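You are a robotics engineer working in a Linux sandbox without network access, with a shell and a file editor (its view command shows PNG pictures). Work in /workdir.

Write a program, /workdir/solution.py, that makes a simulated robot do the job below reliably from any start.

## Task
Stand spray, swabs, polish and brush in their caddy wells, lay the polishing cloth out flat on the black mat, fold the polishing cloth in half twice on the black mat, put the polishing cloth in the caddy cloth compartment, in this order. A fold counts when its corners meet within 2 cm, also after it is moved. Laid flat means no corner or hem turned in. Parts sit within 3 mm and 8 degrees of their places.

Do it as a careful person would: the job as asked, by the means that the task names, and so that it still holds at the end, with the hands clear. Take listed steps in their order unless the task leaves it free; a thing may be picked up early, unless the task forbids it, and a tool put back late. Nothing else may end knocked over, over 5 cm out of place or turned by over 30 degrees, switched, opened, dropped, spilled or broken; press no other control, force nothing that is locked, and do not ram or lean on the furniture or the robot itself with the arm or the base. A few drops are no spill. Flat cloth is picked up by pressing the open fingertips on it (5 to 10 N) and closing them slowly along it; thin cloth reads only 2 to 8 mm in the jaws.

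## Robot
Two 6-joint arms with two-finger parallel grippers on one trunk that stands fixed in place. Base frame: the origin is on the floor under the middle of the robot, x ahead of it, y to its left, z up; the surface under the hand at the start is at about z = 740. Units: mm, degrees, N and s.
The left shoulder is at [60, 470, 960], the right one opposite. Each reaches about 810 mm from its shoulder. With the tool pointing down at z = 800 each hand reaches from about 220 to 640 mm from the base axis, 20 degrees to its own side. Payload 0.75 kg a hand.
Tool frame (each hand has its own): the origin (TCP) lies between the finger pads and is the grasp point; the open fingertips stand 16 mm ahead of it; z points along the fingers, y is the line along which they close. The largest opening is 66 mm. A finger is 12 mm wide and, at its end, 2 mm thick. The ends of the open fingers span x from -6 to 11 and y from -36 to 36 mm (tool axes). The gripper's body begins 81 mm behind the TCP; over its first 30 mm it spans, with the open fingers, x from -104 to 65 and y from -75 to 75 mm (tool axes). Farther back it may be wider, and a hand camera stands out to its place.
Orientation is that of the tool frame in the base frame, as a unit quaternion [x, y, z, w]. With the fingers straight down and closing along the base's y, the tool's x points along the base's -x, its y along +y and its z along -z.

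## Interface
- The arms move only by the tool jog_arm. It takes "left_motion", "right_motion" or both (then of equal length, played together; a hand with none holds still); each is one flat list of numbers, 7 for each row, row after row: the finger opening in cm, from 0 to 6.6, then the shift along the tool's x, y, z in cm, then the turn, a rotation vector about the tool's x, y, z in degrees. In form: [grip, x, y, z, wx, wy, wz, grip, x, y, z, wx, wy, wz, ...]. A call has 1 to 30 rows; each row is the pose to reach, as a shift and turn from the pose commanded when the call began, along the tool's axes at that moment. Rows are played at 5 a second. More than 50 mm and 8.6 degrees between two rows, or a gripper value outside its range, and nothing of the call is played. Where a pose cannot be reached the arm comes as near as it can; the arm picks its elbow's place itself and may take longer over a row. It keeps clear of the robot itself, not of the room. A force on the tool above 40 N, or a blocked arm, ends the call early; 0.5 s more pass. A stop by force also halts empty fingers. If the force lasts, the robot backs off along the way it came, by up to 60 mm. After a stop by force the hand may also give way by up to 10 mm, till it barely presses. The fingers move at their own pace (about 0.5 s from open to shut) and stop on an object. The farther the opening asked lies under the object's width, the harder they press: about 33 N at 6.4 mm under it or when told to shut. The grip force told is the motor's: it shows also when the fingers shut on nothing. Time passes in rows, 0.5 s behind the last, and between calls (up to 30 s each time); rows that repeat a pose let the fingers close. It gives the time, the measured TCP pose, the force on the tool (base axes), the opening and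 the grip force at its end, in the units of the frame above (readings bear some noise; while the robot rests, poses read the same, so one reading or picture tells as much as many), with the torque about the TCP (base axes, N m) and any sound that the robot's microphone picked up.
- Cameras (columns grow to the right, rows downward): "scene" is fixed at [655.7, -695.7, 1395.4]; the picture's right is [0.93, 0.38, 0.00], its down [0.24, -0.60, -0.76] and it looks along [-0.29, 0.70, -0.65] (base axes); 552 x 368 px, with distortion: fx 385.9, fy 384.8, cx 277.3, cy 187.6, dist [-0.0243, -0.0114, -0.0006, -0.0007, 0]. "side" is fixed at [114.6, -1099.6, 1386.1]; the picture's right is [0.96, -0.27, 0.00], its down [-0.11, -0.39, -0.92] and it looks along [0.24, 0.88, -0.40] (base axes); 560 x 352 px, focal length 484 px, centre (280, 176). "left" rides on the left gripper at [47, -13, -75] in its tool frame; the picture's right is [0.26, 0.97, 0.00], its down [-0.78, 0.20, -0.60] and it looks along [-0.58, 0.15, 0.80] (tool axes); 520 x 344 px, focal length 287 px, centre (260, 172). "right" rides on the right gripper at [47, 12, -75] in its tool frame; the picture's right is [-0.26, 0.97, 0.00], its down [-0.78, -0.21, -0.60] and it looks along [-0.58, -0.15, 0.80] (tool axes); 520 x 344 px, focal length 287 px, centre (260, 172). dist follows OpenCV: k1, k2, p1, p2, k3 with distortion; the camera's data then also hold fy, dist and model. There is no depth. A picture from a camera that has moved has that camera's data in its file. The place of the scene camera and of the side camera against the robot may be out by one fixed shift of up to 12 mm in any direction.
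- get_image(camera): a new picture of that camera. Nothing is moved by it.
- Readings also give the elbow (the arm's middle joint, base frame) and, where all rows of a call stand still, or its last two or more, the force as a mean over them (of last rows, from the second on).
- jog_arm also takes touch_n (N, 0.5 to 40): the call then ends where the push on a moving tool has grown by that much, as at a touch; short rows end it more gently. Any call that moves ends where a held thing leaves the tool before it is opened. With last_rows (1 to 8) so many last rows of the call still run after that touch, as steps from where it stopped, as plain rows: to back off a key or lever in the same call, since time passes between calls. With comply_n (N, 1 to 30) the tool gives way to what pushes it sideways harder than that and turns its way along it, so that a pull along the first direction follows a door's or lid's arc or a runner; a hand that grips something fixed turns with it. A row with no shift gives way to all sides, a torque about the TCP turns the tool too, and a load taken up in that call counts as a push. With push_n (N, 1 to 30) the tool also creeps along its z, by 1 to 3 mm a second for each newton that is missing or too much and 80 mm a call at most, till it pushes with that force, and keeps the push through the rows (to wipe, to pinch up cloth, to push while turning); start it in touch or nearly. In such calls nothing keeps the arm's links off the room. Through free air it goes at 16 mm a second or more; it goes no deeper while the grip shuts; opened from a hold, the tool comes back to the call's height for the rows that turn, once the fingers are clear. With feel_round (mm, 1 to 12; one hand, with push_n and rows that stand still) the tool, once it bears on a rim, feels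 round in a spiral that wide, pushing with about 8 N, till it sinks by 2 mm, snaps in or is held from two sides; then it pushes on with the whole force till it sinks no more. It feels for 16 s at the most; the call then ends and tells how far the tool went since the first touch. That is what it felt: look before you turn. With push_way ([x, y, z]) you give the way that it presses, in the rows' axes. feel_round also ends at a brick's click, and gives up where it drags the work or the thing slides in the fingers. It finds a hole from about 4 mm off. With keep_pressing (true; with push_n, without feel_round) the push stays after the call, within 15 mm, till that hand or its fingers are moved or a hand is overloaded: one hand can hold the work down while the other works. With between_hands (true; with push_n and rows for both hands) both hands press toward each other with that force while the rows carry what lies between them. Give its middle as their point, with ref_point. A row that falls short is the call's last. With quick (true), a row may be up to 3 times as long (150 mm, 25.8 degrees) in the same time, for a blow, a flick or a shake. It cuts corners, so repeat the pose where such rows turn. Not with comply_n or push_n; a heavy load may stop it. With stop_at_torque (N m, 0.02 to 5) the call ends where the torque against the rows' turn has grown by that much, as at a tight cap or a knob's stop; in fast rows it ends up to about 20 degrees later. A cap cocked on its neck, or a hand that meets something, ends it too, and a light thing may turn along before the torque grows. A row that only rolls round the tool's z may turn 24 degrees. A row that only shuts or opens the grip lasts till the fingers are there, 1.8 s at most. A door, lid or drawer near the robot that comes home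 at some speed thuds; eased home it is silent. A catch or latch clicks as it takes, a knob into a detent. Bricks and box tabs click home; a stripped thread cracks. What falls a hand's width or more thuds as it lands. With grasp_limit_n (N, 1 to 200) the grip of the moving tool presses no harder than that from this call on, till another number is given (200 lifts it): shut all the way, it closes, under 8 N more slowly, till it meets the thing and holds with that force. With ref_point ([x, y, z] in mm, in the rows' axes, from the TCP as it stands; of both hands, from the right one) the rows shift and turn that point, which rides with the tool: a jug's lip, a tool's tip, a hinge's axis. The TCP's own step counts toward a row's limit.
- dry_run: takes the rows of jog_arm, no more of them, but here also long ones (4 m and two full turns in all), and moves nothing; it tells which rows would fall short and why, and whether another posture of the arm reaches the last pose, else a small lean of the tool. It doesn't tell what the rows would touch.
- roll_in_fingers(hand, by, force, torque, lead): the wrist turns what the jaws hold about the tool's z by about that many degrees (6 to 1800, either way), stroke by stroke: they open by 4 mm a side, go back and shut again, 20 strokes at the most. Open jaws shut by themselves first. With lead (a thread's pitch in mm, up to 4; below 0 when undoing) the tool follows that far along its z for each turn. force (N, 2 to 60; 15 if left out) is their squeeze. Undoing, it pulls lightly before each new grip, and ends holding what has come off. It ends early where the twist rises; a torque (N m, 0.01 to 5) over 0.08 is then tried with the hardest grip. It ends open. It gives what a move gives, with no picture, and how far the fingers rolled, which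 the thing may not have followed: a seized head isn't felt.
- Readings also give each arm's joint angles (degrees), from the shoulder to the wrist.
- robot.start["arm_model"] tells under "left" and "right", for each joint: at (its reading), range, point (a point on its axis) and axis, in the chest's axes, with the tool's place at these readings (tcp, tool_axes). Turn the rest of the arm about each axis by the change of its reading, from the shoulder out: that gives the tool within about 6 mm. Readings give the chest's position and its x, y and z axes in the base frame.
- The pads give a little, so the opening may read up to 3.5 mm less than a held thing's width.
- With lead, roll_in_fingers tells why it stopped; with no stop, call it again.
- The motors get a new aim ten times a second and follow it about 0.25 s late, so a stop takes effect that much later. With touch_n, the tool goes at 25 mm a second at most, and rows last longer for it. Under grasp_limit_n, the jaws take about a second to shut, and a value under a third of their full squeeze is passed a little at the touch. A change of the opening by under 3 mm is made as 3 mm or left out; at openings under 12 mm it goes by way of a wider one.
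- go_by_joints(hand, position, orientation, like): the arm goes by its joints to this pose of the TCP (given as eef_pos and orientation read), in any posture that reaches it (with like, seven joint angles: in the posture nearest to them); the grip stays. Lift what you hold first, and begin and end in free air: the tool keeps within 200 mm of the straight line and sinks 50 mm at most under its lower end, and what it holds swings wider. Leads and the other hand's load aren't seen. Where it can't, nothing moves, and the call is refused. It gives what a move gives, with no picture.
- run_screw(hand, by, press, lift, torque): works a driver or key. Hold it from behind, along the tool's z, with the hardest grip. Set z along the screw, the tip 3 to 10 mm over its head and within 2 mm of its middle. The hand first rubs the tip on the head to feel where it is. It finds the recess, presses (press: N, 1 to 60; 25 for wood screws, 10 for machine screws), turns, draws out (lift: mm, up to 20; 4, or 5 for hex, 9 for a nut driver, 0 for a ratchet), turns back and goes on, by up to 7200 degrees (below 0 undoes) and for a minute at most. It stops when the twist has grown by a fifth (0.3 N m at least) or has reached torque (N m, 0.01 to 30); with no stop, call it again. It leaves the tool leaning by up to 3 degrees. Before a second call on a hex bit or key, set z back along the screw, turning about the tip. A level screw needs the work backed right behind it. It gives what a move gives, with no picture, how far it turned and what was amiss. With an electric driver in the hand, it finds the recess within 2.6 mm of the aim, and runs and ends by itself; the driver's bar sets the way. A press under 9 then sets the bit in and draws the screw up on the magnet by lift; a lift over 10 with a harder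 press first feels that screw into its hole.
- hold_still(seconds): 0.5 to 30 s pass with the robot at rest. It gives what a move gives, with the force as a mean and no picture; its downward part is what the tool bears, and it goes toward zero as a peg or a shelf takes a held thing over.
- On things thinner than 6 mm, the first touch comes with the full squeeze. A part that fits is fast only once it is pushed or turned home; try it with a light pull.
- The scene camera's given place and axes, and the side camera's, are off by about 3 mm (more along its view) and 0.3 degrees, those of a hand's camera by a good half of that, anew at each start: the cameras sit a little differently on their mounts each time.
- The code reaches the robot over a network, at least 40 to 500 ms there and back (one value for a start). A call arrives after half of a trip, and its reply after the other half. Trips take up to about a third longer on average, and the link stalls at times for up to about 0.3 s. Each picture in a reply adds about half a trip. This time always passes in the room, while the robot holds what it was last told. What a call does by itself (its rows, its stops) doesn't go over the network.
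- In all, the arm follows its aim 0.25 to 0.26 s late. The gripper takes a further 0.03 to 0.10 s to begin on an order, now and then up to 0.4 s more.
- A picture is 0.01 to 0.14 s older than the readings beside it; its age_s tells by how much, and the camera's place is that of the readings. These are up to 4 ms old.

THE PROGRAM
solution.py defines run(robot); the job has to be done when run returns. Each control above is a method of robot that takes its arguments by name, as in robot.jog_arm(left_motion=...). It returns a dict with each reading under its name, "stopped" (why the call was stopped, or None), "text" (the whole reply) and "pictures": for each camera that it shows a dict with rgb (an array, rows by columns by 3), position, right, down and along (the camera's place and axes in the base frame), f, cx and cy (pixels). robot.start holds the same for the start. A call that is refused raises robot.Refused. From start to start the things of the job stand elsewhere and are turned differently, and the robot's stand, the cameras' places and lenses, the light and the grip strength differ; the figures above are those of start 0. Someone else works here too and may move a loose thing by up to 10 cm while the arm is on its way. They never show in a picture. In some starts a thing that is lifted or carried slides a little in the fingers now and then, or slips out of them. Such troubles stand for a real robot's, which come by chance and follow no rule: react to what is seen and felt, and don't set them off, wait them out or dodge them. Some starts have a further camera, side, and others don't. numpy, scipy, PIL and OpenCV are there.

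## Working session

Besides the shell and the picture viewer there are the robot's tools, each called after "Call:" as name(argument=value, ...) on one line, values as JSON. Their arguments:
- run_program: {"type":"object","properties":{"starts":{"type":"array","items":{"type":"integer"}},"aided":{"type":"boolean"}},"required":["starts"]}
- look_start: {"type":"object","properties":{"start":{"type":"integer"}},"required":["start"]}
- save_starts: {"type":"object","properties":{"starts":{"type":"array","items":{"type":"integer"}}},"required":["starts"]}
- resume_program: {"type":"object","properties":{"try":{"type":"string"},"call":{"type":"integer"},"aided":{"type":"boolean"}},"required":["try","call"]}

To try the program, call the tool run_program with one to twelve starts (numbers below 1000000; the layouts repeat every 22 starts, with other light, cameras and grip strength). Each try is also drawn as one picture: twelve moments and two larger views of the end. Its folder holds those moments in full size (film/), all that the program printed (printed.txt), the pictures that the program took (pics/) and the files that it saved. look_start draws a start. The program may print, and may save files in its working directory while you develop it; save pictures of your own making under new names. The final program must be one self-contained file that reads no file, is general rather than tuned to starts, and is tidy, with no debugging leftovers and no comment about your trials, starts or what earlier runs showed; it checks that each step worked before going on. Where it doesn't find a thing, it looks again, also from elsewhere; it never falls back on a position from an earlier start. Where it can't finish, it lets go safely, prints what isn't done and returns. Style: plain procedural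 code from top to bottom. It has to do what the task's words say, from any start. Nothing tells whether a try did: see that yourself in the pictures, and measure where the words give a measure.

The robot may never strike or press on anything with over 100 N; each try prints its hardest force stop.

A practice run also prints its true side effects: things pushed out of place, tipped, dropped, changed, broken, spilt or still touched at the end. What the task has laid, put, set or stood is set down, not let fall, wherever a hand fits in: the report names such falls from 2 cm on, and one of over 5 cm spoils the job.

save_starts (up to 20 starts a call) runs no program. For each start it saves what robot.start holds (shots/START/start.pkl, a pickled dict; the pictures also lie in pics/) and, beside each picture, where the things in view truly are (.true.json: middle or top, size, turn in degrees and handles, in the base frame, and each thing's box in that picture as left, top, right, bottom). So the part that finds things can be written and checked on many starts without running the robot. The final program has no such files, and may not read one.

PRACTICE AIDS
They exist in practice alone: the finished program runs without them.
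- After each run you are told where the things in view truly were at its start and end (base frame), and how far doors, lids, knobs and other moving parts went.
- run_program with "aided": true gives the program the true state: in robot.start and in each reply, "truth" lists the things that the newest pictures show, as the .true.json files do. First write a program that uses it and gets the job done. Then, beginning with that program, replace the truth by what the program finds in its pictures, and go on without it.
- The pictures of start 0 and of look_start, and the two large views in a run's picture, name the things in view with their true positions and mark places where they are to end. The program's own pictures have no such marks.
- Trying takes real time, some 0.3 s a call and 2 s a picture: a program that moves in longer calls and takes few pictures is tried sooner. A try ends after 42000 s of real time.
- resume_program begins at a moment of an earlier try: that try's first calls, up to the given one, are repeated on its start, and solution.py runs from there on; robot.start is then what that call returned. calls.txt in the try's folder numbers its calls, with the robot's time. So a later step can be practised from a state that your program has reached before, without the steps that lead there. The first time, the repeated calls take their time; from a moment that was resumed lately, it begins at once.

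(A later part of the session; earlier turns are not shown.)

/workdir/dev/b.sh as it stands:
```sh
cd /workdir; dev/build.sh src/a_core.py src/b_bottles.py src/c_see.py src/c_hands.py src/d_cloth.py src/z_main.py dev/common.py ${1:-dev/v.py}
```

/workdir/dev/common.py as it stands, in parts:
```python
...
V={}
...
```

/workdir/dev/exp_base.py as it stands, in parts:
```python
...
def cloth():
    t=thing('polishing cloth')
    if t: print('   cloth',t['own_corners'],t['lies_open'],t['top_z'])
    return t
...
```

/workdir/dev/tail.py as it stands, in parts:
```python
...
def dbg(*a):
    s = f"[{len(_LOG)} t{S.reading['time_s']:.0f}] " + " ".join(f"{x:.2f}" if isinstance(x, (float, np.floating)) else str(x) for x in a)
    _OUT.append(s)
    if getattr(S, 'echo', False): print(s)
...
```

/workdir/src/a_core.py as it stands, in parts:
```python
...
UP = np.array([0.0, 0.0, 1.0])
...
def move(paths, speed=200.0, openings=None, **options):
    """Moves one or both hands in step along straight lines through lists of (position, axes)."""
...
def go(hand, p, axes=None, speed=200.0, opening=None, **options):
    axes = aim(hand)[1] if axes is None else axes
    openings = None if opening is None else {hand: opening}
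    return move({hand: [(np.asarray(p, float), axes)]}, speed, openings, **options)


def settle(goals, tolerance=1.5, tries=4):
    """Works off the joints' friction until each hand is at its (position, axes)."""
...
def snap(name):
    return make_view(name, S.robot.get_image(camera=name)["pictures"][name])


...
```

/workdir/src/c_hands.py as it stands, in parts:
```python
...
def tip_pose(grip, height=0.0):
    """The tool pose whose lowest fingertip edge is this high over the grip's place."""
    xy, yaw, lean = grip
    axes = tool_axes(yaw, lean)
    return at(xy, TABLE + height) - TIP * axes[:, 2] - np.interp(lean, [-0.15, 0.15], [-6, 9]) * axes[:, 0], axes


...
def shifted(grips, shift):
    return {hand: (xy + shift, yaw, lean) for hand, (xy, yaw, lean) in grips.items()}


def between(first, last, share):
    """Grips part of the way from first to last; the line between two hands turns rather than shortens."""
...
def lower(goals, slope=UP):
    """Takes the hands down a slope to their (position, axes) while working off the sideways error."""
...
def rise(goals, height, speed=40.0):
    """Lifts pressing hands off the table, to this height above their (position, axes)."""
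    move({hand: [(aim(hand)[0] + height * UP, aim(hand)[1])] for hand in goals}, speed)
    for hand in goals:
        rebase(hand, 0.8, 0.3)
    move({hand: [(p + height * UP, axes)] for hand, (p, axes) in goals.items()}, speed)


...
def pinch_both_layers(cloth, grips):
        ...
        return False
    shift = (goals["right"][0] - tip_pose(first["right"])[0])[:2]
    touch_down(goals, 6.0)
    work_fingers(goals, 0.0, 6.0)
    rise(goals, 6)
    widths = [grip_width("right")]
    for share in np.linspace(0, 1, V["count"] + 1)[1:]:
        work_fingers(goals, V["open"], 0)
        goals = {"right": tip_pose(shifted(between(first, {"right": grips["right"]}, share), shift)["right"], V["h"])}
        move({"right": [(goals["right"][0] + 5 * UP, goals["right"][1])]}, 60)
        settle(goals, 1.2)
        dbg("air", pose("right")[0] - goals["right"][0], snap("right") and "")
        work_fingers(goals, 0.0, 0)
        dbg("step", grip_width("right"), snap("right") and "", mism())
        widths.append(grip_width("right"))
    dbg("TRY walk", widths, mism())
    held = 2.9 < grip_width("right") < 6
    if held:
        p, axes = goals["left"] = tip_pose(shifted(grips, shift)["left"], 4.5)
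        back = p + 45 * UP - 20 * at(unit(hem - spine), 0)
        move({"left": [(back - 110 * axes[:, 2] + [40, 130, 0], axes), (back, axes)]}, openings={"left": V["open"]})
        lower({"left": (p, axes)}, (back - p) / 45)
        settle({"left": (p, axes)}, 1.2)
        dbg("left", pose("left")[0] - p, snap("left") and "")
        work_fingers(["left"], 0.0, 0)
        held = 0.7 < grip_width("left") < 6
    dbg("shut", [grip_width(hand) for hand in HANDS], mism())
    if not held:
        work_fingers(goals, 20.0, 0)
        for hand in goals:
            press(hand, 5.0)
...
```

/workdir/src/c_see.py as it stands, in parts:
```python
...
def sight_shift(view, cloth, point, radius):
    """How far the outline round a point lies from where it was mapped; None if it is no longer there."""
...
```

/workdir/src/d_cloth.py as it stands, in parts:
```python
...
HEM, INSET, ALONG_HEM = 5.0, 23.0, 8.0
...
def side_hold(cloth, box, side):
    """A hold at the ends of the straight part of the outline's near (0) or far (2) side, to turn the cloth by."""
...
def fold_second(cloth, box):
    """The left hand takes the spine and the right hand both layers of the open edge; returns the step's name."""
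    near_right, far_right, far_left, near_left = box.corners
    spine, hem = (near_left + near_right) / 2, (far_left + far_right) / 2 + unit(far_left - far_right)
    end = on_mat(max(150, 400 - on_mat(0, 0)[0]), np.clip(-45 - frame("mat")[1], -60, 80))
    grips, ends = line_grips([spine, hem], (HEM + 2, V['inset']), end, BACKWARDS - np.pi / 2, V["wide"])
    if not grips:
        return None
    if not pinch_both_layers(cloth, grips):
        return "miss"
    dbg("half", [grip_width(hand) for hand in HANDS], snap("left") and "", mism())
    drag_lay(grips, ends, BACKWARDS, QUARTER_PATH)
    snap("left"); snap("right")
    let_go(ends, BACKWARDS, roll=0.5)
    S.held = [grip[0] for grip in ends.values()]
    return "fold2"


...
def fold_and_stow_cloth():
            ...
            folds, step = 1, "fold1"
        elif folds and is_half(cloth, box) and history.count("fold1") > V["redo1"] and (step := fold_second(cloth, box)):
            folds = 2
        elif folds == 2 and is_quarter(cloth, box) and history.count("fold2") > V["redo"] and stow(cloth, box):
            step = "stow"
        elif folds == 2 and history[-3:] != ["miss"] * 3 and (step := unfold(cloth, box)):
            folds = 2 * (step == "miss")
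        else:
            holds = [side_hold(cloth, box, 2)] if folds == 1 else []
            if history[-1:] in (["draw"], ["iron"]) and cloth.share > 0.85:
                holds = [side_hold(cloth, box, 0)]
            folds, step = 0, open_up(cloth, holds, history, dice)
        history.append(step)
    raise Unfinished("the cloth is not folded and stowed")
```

View /workdir/view/a.png

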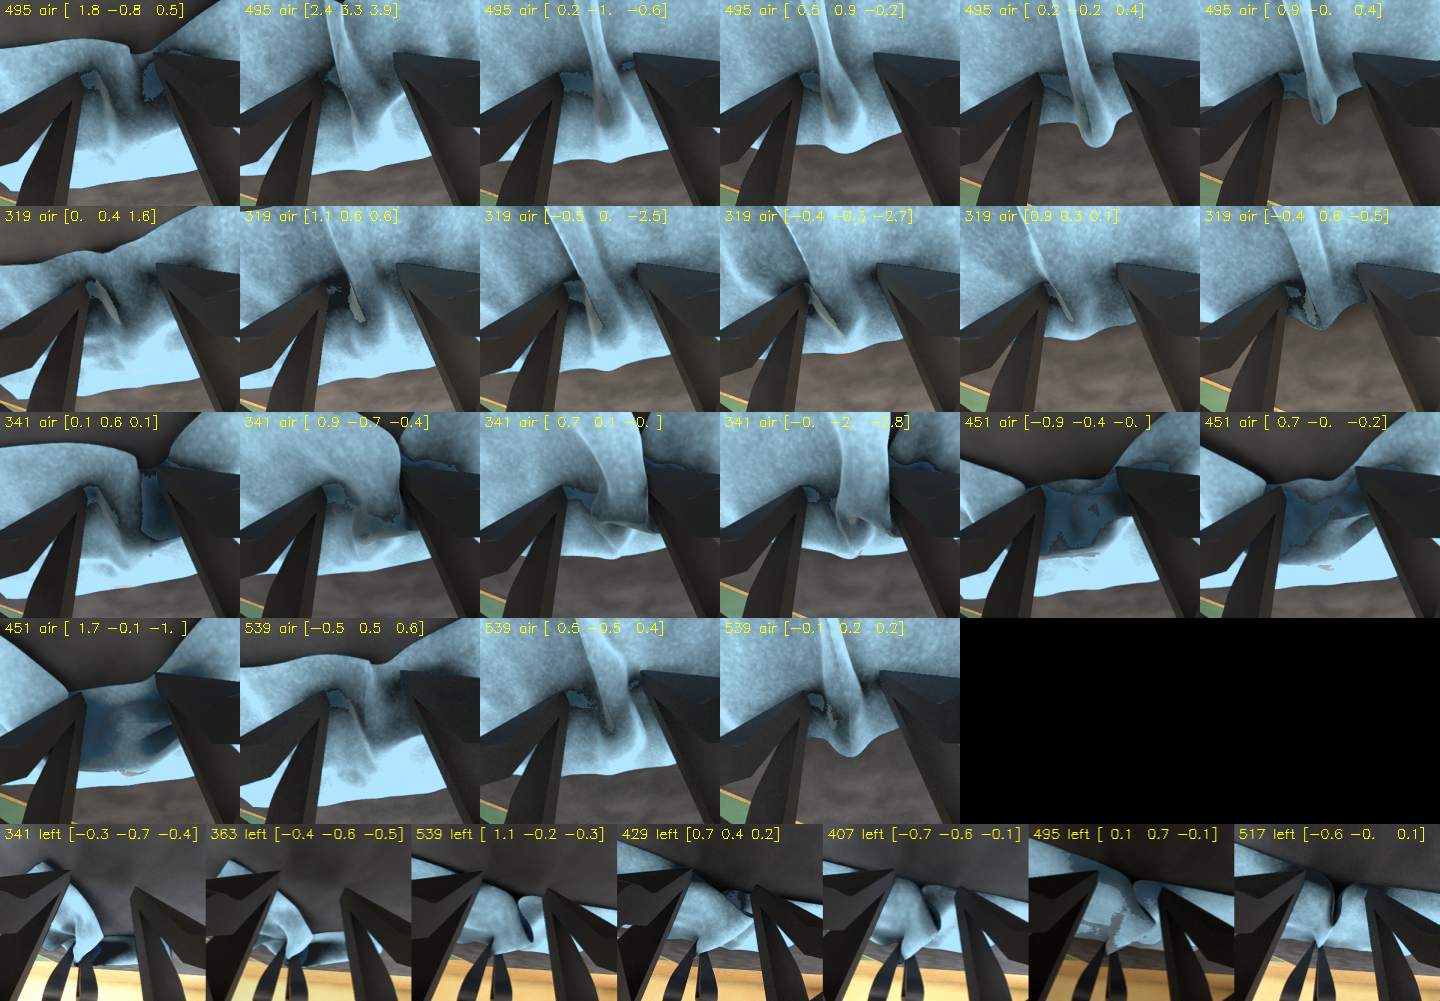

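```bash
cd /workdir; cp src/c_hands.py dev/bak_c_hands_037.py; python - <<'E'
p='src/c_hands.py'; s=open(p).read()
def rep(a,b):
    global s
    assert s.count(a)==1,(s.count(a),a)
    s=s.replace(a,b)
rep('''        goals = {"right": tip_pose(shifted(between(first, {"right": grips["right"]}, share), shift)["right"], V["h"])}
        move({"right": [(goals["right"][0] + 5 * UP, goals["right"][1])]}, 60)
        settle(goals, 1.2)
''','''        rise(goals, V["hop"], 80)
        goals = {"right": tip_pose(shifted(between(first, {"right": grips["right"]}, share), shift)["right"], V["h"])}
        go("right", goals["right"][0] + V["hop"] * UP, goals["right"][1], 80)
        lower(goals)
        settle(goals)
''')
rep('''        lower({"left": (p, axes)}, (back - p) / 45)
''','''        dbg("TRY see", sight_shift(snap("left"), cloth, spine, 110), shift)
        lower({"left": (p, axes)}, (back - p) / 45)
''')
open(p,'w').write(s)
p='src/d_cloth.py'; s=open(p).read()
rep("(HEM + 2, V['inset']), end","(V['spine'], V['inset']), end")
rep('''            holds = [side_hold(cloth, box, 2)] if folds == 1 else []
            if history[-1:] in (["draw"], ["iron"]) and cloth.share > 0.85:
                holds = [side_hold(cloth, box, 0)]
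''','''            square = folds == 1 or history[-1:] in (["draw"], ["iron"]) and cloth.share > 0.85
            holds = [side_hold(cloth, box, 0)] if square else []
''')
open(p,'w').write(s)
E
grep -h '] SEE fold1' runs/03[3-7]_start*/dbg.txt | sed -E 's/.*SEE fold1 //; s/ o0\.[0-9]+//; s/ top.*//' | awk '{split($6,a,","); m=substr(a[1],2)+0; if(a[2]>m)m=a[2]; print m,$0}' | sort -n | awk 'NR%5==0||$1>8' | cut -c1-100; grep -h -A12 '] line' runs/037_start473/dbg.txt | cut -c1-170; grep -c "robot's body" runs/037_start*/dbg.txt | tr '\n' ' '
```

```text
4 s0.51 151x304 S145,298,147,301 d1,2,4,2 h1 D3,4,296,297,295,298
5 s0.50 153x304 S142,300,142,295 d2,7,7,2 h5 D5,5,297,297,293,300
5 s0.51 154x305 S144,298,148,300 d1,4,4,3 h1 D2,5,296,298,298,296
6 s0.50 151x305 S141,301,140,294 d2,7,8,2 h5 D6,6,297,298,293,301
6 s0.50 153x303 S142,298,144,296 d1,7,5,3 h4 D3,6,295,297,295,297
6 s0.51 154x303 S143,296,147,295 d1,6,7,2 h5 D3,6,294,298,295,297
7 s0.50 153x302 S141,296,147,296 d1,6,4,2 h4 D4,7,293,298,295,296
8 s0.50 151x306 S142,298,142,296 d1,7,8,1 h4 D8,8,296,298,295,300
9 s0.48 149x300 S136,295,140,292 d2,4,11,2 h3 D5,9,294,296,296,295
9 s0.50 147x306 S138,297,142,304 d5,4,3,3 h3 D4,9,296,293,295,294
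9 s0.50 150x303 S142,298,146,299 d1,4,4,2 h4 D3,9,296,297,296,298
9 s0.50 151x304 S140,295,143,296 d1,9,7,1 h3 D9,8,295,298,294,300
9 s0.50 151x306 S143,297,142,296 d2,6,9,2 h4 D9,7,296,297,292,300
9 s0.50 152x305 S142,297,144,296 d3,8,7,2 h5 D9,5,297,298,294,301
9 s0.50 154x303 S142,299,146,296 d1,9,4,2 h6 D1,9,296,297,297,297
10 s0.50 153x305 S142,296,142,291 d1,7,10,0 h5 D10,5,296,298,293,301
12 s0.50 151x305 S144,298,144,297 d1,5,7,2 h2 D8,12,296,298,295,300
12 s0.51 150x304 S144,297,144,302 d2,4,4,1 h2 D5,12,296,298,300,294
13 s0.50 153x302 S146,295,146,297 d1,9,3,1 h6 D2,13,295,297,298,294
15 s0.50 149x305 S139,301,134,294 d2,8,8,6 h2 D15,6,296,294,299,291
24 s0.51 151x312 S146,299,148,297 d1,13,2,4 h4 D10,24,296,296,286,307
26 s0.51 153x312 S146,298,144,298 d1,14,5,3 h5 D14,26,296,298,284,310
28 s0.51 159x306 S151,295,144,291 d3,12,7,1 h9 D7,28,298,297,305,290
36 s0.50 152x313 S141,295,139,295 d3,6,20,2 h11 D36,15,295,285,309,271
[203 t289] line -1.00 [292.5 295.2 296.1 293. ]
[205 t293] sight_shift left 476 226 226
[206 t293] sight_shift right 473 297 297
[206 t293] shifts {'left': array([-0.4, -0.4]), 'right': array([-0.2, -0.1])}
[218 t306] pressed {'left': (array([ 0.4, -1.1, -2.7]), ''), 'right': (array([ 3.8,  1.8, -4.9]), '')}
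[219 t311] shut [2.1, 1.7]
[226 t321] hang [2.0, 1.6] D12,26,292,297,285,304 top177 (-3,141,41)(5,-151,40)(-2,-144,16)(-1,153,37)
[230 t327] lay [2.0, 1.3] D13,27,298,298,285,310 top30 (4,142,4)(-14,-155,3)(10,-143,4)(0,155,2)
[248 t356] SEE fold1 s0.51 153x312 S146,298,144,298 d1,14,5,3 h5 o0.52 D14,26,296,298,284,310 top16 (8,142,4)(-18,-154,3)(5,-143,4)(5,155,2) | -31.61 [-72.7  -6.7] ([[534
[248 t356] CHECKPOINT 5
[250 t359] sight_shift right 644 383 381
[250 t359] shifts {'right': array([-1.2,  0.3])}
[259 t368] pressed {'right': (array([-0.3,  0. , -3.4]), '')}
runs/037_start319/dbg.txt:0 runs/037_start341/dbg.txt:0 runs/037_start363/dbg.txt:1 runs/037_start385/dbg.txt:0 runs/037_start407/dbg.txt:0 runs/037_start429/dbg.txt:0 runs/037_start451/dbg.txt:2 runs/037_start473/dbg.txt:0 runs/037_start495/dbg.txt:0 runs/037_start517/dbg.txt:0 runs/037_start539/dbg.txt:1 runs/037_start561/dbg.txt:0 
```

```bash
cd /workdir; ls; wc -l src/*.py dev/v.py dev/common.py; cat dev/v.py; cat dev/b.sh; cat dev/m.sh
```

```text
__pycache__
dev
pics
runs
shots
solution.py
src
start0
view
  590 src/a_core.py
  368 src/b_bottles.py
  274 src/c_hands.py
  137 src/c_see.py
  391 src/d_cloth.py
   26 src/z_main.py
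   12 dev/v.py
   25 dev/common.py
 1823 total
STARTS=[319+22*k for k in range(12)]
def variant(k):
    V.update(steps=11,redo=0,redo1=0,by='corner',wide=8,inset=13.0,square=[8,8,30][k//4],first=[60.0,36.0][k%4==3],count=[6,4,3,5][k%4],open=[44.0,36.0][k%4==3],h=[7,5,6][k//4])
    dbg('variant',{k:V[k] for k in ('first','count','open','h','square')})
def stop_here(history,cloth,box): return history[-1:] in (['fold2'],['miss'])
def run(robot):
    begin(robot); variant(STARTS.index(START))
    park(*HANDS); find_mat(); find_caddy(); snap('scene')
    near={n:truth(TRUE[n]) and (np.abs(to_frame(frame('mat'),truth(TRUE[n])['centre']))<MAT_HALF+45).all() for n in BOTTLES}
    for n in BOTTLES:
        if near[n]: stand_bottle(n)
    fold_and_stow_cloth()
cd /workdir; dev/build.sh src/a_core.py src/b_bottles.py src/c_see.py src/c_hands.py src/d_cloth.py src/z_main.py dev/common.py ${1:-dev/v.py}
cd /workdir; sh dev/b.sh $V >/dev/null; sed -i "s/^STARTS=/STARTS=[$(echo $@ | tr ' ' ,)]+/" solution.py; python dev/t_mock.py $@ 2>&1 | cut -c1-170 | head -${H:-40}; sh dev/b.sh $V
```

```bash
cd /workdir; cat src/c_hands.py
```

```text
# ---------------------------------------------------------------- handling cloth
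# A grip is the place of the fingertips on the table with the tool's yaw and lean: (xy, yaw, lean).

# balls that enclose a hand: middle in the tool's frame, and radius
HAND_BALLS = np.array([(-80, 0, -112, 30), (0, -40, -95, 34), (0, 40, -95, 34), (45, 0, -85, 20),
                       (0, 0, -150, 45), (0, 0, -200, 45), (0, 0, -40, 26)], float)
PLATFORM_FRONT, PLATFORM_TOP = 173.0, 848.0
SIGN = {"left": 1, "right": -1}


def hand_gap(first, second):
    """The free room between two hands at these poses."""
    a, b = (p + HAND_BALLS[:, :3] @ axes.T for p, axes in (first, second))
    return (norm(a[:, None] - b) - HAND_BALLS[:, 3] - HAND_BALLS[:, 3:]).min()


def tip_pose(grip, height=0.0):
    """The tool pose whose lowest fingertip edge is this high over the grip's place."""
    xy, yaw, lean = grip
    axes = tool_axes(yaw, lean)
    return at(xy, TABLE + height) - TIP * axes[:, 2] - np.interp(lean, [-0.15, 0.15], [-6, 9]) * axes[:, 0], axes


def clear_of_room(p, axes, lowest=CADDY_TOP):
    """The hand's body keeps off the robot's platform and the caddy, and elsewhere well above lowest."""
    middles, radii = p + HAND_BALLS[:-1, :3] @ axes.T, HAND_BALLS[:-1, 3:]
    over_caddy = (np.abs(to_frame(frame("caddy"), middles)) < CADDY_HALF + radii).all(1)
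    x, _, z = (middles - radii).T
    return (z > np.where(x < PLATFORM_FRONT, PLATFORM_TOP, np.where(over_caddy, CADDY_TOP, lowest) + 12)).all()


def grip_options(hand, xy, yaws, turn=0.0, end=None):
    """The grips at a place that the hand reaches and can then turn on its way to end, each with a cost."""
    outward = heading(xy - SHOULDER[hand][:2])
    later = outward if end is None else heading(end - SHOULDER[hand][:2])
    options = []
    for yaw in outward + wrap(np.asarray(yaws) - outward):
        twist = max(abs(yaw - outward), abs(yaw + turn - later))
        for lean in np.radians(np.arange(-28, 41, 4)) if twist < 2.4 else []:
            poses = [tip_pose((xy, yaw, lean), height) for height in (0, 50)]
            if all(reachable(hand, *goal) for goal in poses) and clear_of_room(*poses[0]):
                options.append((abs(lean) + lean ** 2 + 0.05 * twist ** 2, (xy, yaw, lean)))
    return sorted(options, key=lambda option: option[0])


def best_grips(options, room=17.0):
    """The cheapest grips of one or two hands that leave this room between them, or None."""
    for choice in sorted(product(*options.values()), key=lambda choice: sum(cost for cost, _ in choice)):
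        grips = {hand: grip for hand, (_, grip) in zip(options, choice)}
        poses = [tip_pose(grip) for grip in grips.values()]
        read = [as_read(hand, *goal) for hand, goal in zip(grips, poses)]
        if len(grips) == 1 or min(hand_gap(*poses), hand_gap(*read)) > room:
            return grips
    return None


def tipped(axes, way, angle):
    """Tips the fingers towards the heading way."""
    return rot(angle * np.array([np.sin(way), -np.cos(way), 0])) @ axes


def air_pose(hand, grip, height, way=None, roll=0.0):
    """Holds the fingertips over a grip's place, tipped towards the heading way by roll, or as reach demands."""
    p, axes = tip_pose(grip, height)
    tip, outward = p + TIP * axes[:, 2], heading(p - SHOULDER[hand])
    way = outward if way is None else way
    limits = -0.6, max(0.6, roll + 0.1)
    tips = (tipped(tipped(axes, way, np.clip(angle, *limits)), outward, abs(angle - np.clip(angle, *limits)))
            for angle in sorted(np.arange(-1.48, 1.5, 0.04), key=lambda angle: abs(angle - roll)))
    poses = ((tip - TIP * option[:, 2], option) for option in tips)
    return next((goal for goal in poses if reachable(hand, *goal) and (height > 60 or clear_of_room(*goal, TABLE))), (p, axes))


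def shifted(grips, shift):
    return {hand: (xy + shift, yaw, lean) for hand, (xy, yaw, lean) in grips.items()}


def between(first, last, share):
    """Grips part of the way from first to last; the line between two hands turns rather than shortens."""
    middles = [np.mean([grip[0] for grip in grips.values()], 0) for grips in (first, last)]
    grips = {}
    for hand in first:
        a, b = first[hand][0] - middles[0], last[hand][0] - middles[1]
        arm = direction(heading(a) + share * wrap(heading(b) - heading(a))) * (norm(a) + share * (norm(b) - norm(a)))
        grips[hand] = (middles[0] + share * (middles[1] - middles[0]) + arm,
                       *(u + share * (v - u) for u, v in zip(first[hand][1:], last[hand][1:])))
    return grips


def lower(goals, slope=UP):
    """Takes the hands down a slope to their (position, axes) while working off the sideways error."""
    drop = max(pose(hand)[0][2] - goal[0][2] for hand, goal in goals.items())
    for height in np.linspace(drop, 0, int(max(drop, 0) / 7) + 2)[1:]:
        for hand in goals:
            rebase(hand, 0.7, 0.4)
        move({hand: [(p + height * slope, axes)] for hand, (p, axes) in goals.items()}, 45 * norm(slope))


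def press(hand, force):
    """Presses the fingertips down; they stay pressed until the hand is moved."""
    play({hand: [(*aim(hand), S.opening[hand])] * 10}, push_n=force,
         push_way=[float(v) for v in -S.command[hand][1][2]])


def work_fingers(hands, opening, force, anchor=np.zeros(3)):
    """Slowly takes the pressing fingertips to an opening; the finger on the side of anchor stays where it is."""
    for _ in range(3):
        count = int(max(abs(grip_width(hand) - opening) for hand in hands) / 4.5) + 2
        rows = {hand: [(aim(hand)[0] + anchor * (grip_width(hand) - width) / 2, aim(hand)[1], width)
                       for width in [*np.linspace(grip_width(hand), opening, count)[1:], opening]] for hand in hands}
        if not play(rows, **({"push_n": force} if force else {})):
            break


def hover(cloth, grips, opening, radius):
    """Brings the fingertips over their places, after a look at the outline within a radius of each.

    Returns the poses just above the cloth, or None if it is no longer there.
    """
    move({hand: [air_pose(hand, grip, 170), air_pose(hand, grip, 115)] for hand, grip in grips.items()},
         openings={hand: opening for hand in grips})
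    shifts = {hand: sight_shift(look(hand), cloth, grip[0], radius) for hand, grip in grips.items()}
    dbg("shifts", shifts)
    if any(shift is None for shift in shifts.values()):
        return None
    goals = {hand: tip_pose((xy + shifts[hand], yaw, lean), 6) for hand, (xy, yaw, lean) in grips.items()}
    move({hand: [(p + 35 * UP, axes)] for hand, (p, axes) in goals.items()})
    return goals


def touch_down(goals, force):
    lower(goals)
    for hand in goals if force else []:
        press(hand, force)
    dbg("pressed", {hand: (pose(hand)[0] - goals[hand][0], S.opening[hand] and snap(hand) and "") for hand in goals})


def rise(goals, height, speed=40.0):
    """Lifts pressing hands off the table, to this height above their (position, axes)."""
    move({hand: [(aim(hand)[0] + height * UP, aim(hand)[1])] for hand in goals}, speed)
    for hand in goals:
        rebase(hand, 0.8, 0.3)
    move({hand: [(p + height * UP, axes)] for hand, (p, axes) in goals.items()}, speed)


def pinch(cloth, grips, opening, radius, force=7.0, thickest=5.0, anchor=np.zeros(3)):
    """Presses the open fingertips on the cloth and closes them along it; tells whether every hand holds it."""
    def holds():
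        return all(0.7 < grip_width(hand) < thickest for hand in grips)

    goals = hover(cloth, grips, opening, radius)
    if not goals:
        return False
    touch_down(goals, force)
    work_fingers(grips, 0.0, force, anchor)
    goals = {hand: (p + anchor * opening / 2, axes) for hand, (p, axes) in goals.items()}
    if max(map(grip_width, grips)) > thickest:
        dbg("thick", [grip_width(hand) for hand in grips])
        play({hand: [(*aim(hand), 0.0)] * 10 for hand in grips})
    dbg("shut", [grip_width(hand) for hand in grips])
    if not holds():
        work_fingers(grips, opening + 6, force)
    rise(goals, 28)
    return holds()


def pinch_both_layers(cloth, grips):
    """The right hand pinches a spine up into a ridge and carries the ridge on, pinch by pinch, to the open edge.

    So both layers bend at the same place. The left hand then takes the spine. Tells whether both hands hold.
    """
    spine, (hem, yaw, lean) = grips["left"][0], grips["right"]
    first = best_grips({"right": grip_options("right", spine, [yaw])})
    goals = first and hover(cloth, first, V["first"], 170)
    if not goals:
        return False
    shift = (goals["right"][0] - tip_pose(first["right"])[0])[:2]
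    touch_down(goals, 6.0)
    work_fingers(goals, 0.0, 6.0)
    rise(goals, 6)
    widths = [grip_width("right")]
    for share in np.linspace(0, 1, V["count"] + 1)[1:]:
        work_fingers(goals, V["open"], 0)
        rise(goals, V["hop"], 80)
        goals = {"right": tip_pose(shifted(between(first, {"right": grips["right"]}, share), shift)["right"], V["h"])}
        go("right", goals["right"][0] + V["hop"] * UP, goals["right"][1], 80)
        lower(goals)
        settle(goals)
        dbg("air", pose("right")[0] - goals["right"][0], snap("right") and "")
        work_fingers(goals, 0.0, 0)
        dbg("step", grip_width("right"), snap("right") and "", mism())
        widths.append(grip_width("right"))
    dbg("TRY walk", widths, mism())
    held = 2.9 < grip_width("right") < 6
    if held:
        p, axes = goals["left"] = tip_pose(shifted(grips, shift)["left"], 4.5)
        back = p + 45 * UP - 20 * at(unit(hem - spine), 0)
        move({"left": [(back - 110 * axes[:, 2] + [40, 130, 0], axes), (back, axes)]}, openings={"left": V["open"]})
        dbg("TRY see", sight_shift(snap("left"), cloth, spine, 110), shift)
        lower({"left": (p, axes)}, (back - p) / 45)
        settle({"left": (p, axes)}, 1.2)
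        dbg("left", pose("left")[0] - p, snap("left") and "")
        work_fingers(["left"], 0.0, 0)
        held = 0.7 < grip_width("left") < 6
    dbg("shut", [grip_width(hand) for hand in HANDS], mism())
    if not held:
        work_fingers(goals, 20.0, 0)
        for hand in goals:
            press(hand, 5.0)
        work_fingers(goals, 62.0, 5.0)
    rise(goals, 28)
    return held


def slide(goals, ways):
    """Slides the pressing fingertips along level ways until they have truly got to their (position, axes)."""
    for _ in range(6):
        gaps = {hand: max((p - pose(hand)[0]) @ ways[hand], 0) for hand, (p, _) in goals.items()}
        if max(gaps.values()) < 1.2:
            break
        move({hand: [(aim(hand)[0] + gap * ways[hand], aim(hand)[1])] for hand, gap in gaps.items()}, 15)


def carry(stations, way, speed):
    """Takes the holding hands through stations of (grips, height, roll towards the heading way)."""
    move({hand: [air_pose(hand, grips[hand], height, way, roll) for grips, height, roll in stations]
          for hand in stations[0][0]}, speed)
    for hand in stations[0][0]:
        rebase(hand, 0.5, 0.3)


def drag_lay(grips, ends, way, path):
    """Lifts pinched cloth till it hangs, and lays it out behind the hands as they come back against the heading way.

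    The path holds their distances from the ends, their heights and their rolls.
    """
    reach, top, _ = path[0]
    above = shifted(ends, min(reach, 210) * direction(way))
    carry([(grips, top / 2, 0), (grips, top, 0)], way, 90)
    carry([(between(grips, above, share), top, 0) for share in (0.25, 0.5, 0.75, 1)], way, 90)
    for index, (distance, height, roll) in enumerate(path):
        distance = next((d for d in range(distance, distance - 60, -10) if all(
            reachable(hand, *air_pose(hand, grip, height, way)) for hand, grip in shifted(ends, d * direction(way)).items())), distance)
        carry([(shifted(ends, distance * direction(way)), height, roll)], way, 80)
        if index == 0:
            S.reading = S.robot.hold_still(seconds=1)
        if index in (0, len(path) - 1): dbg("hang" if index == 0 else "lay", [grip_width(hand) for hand in grips], mism(way))


def let_go(ends, way, height=7.0, roll=0.35):
    """Lowers the pinched cloth, opens the fingers and draws them back."""
    goals = {hand: air_pose(hand, grip, height, way, roll) for hand, grip in ends.items()}
    lower(goals)
    work_fingers(ends, 24.0, 0)
    backs = {hand: 30 * axes[:, 2] * reachable(hand, p - 20 * axes[:, 2], axes) for hand, (p, axes) in goals.items()}
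    move({hand: [(at(p - backs[hand], p[2] + 42), axes)] for hand, (p, axes) in goals.items()}, 60)


def smooth_out(ends, inward):
    """Sets a pinched hem down and spreads it out.

    The fingertips land moving towards the heading inward, so that the hem stays behind instead of turning under.
    """
    sweep = 14 * at(direction(inward), 0)
    goals = {hand: tip_pose(grip, 5.0) for hand, grip in shifted(ends, sweep[:2]).items()}
    lower(goals, UP - sweep / 22)
    work_fingers(ends, 16.0, 0)
    for hand in ends:
        press(hand, 6.0)
    dbg("down", mism())
    work_fingers(ends, 56.0, 6.0)
    rise(goals, 50, 80)
```

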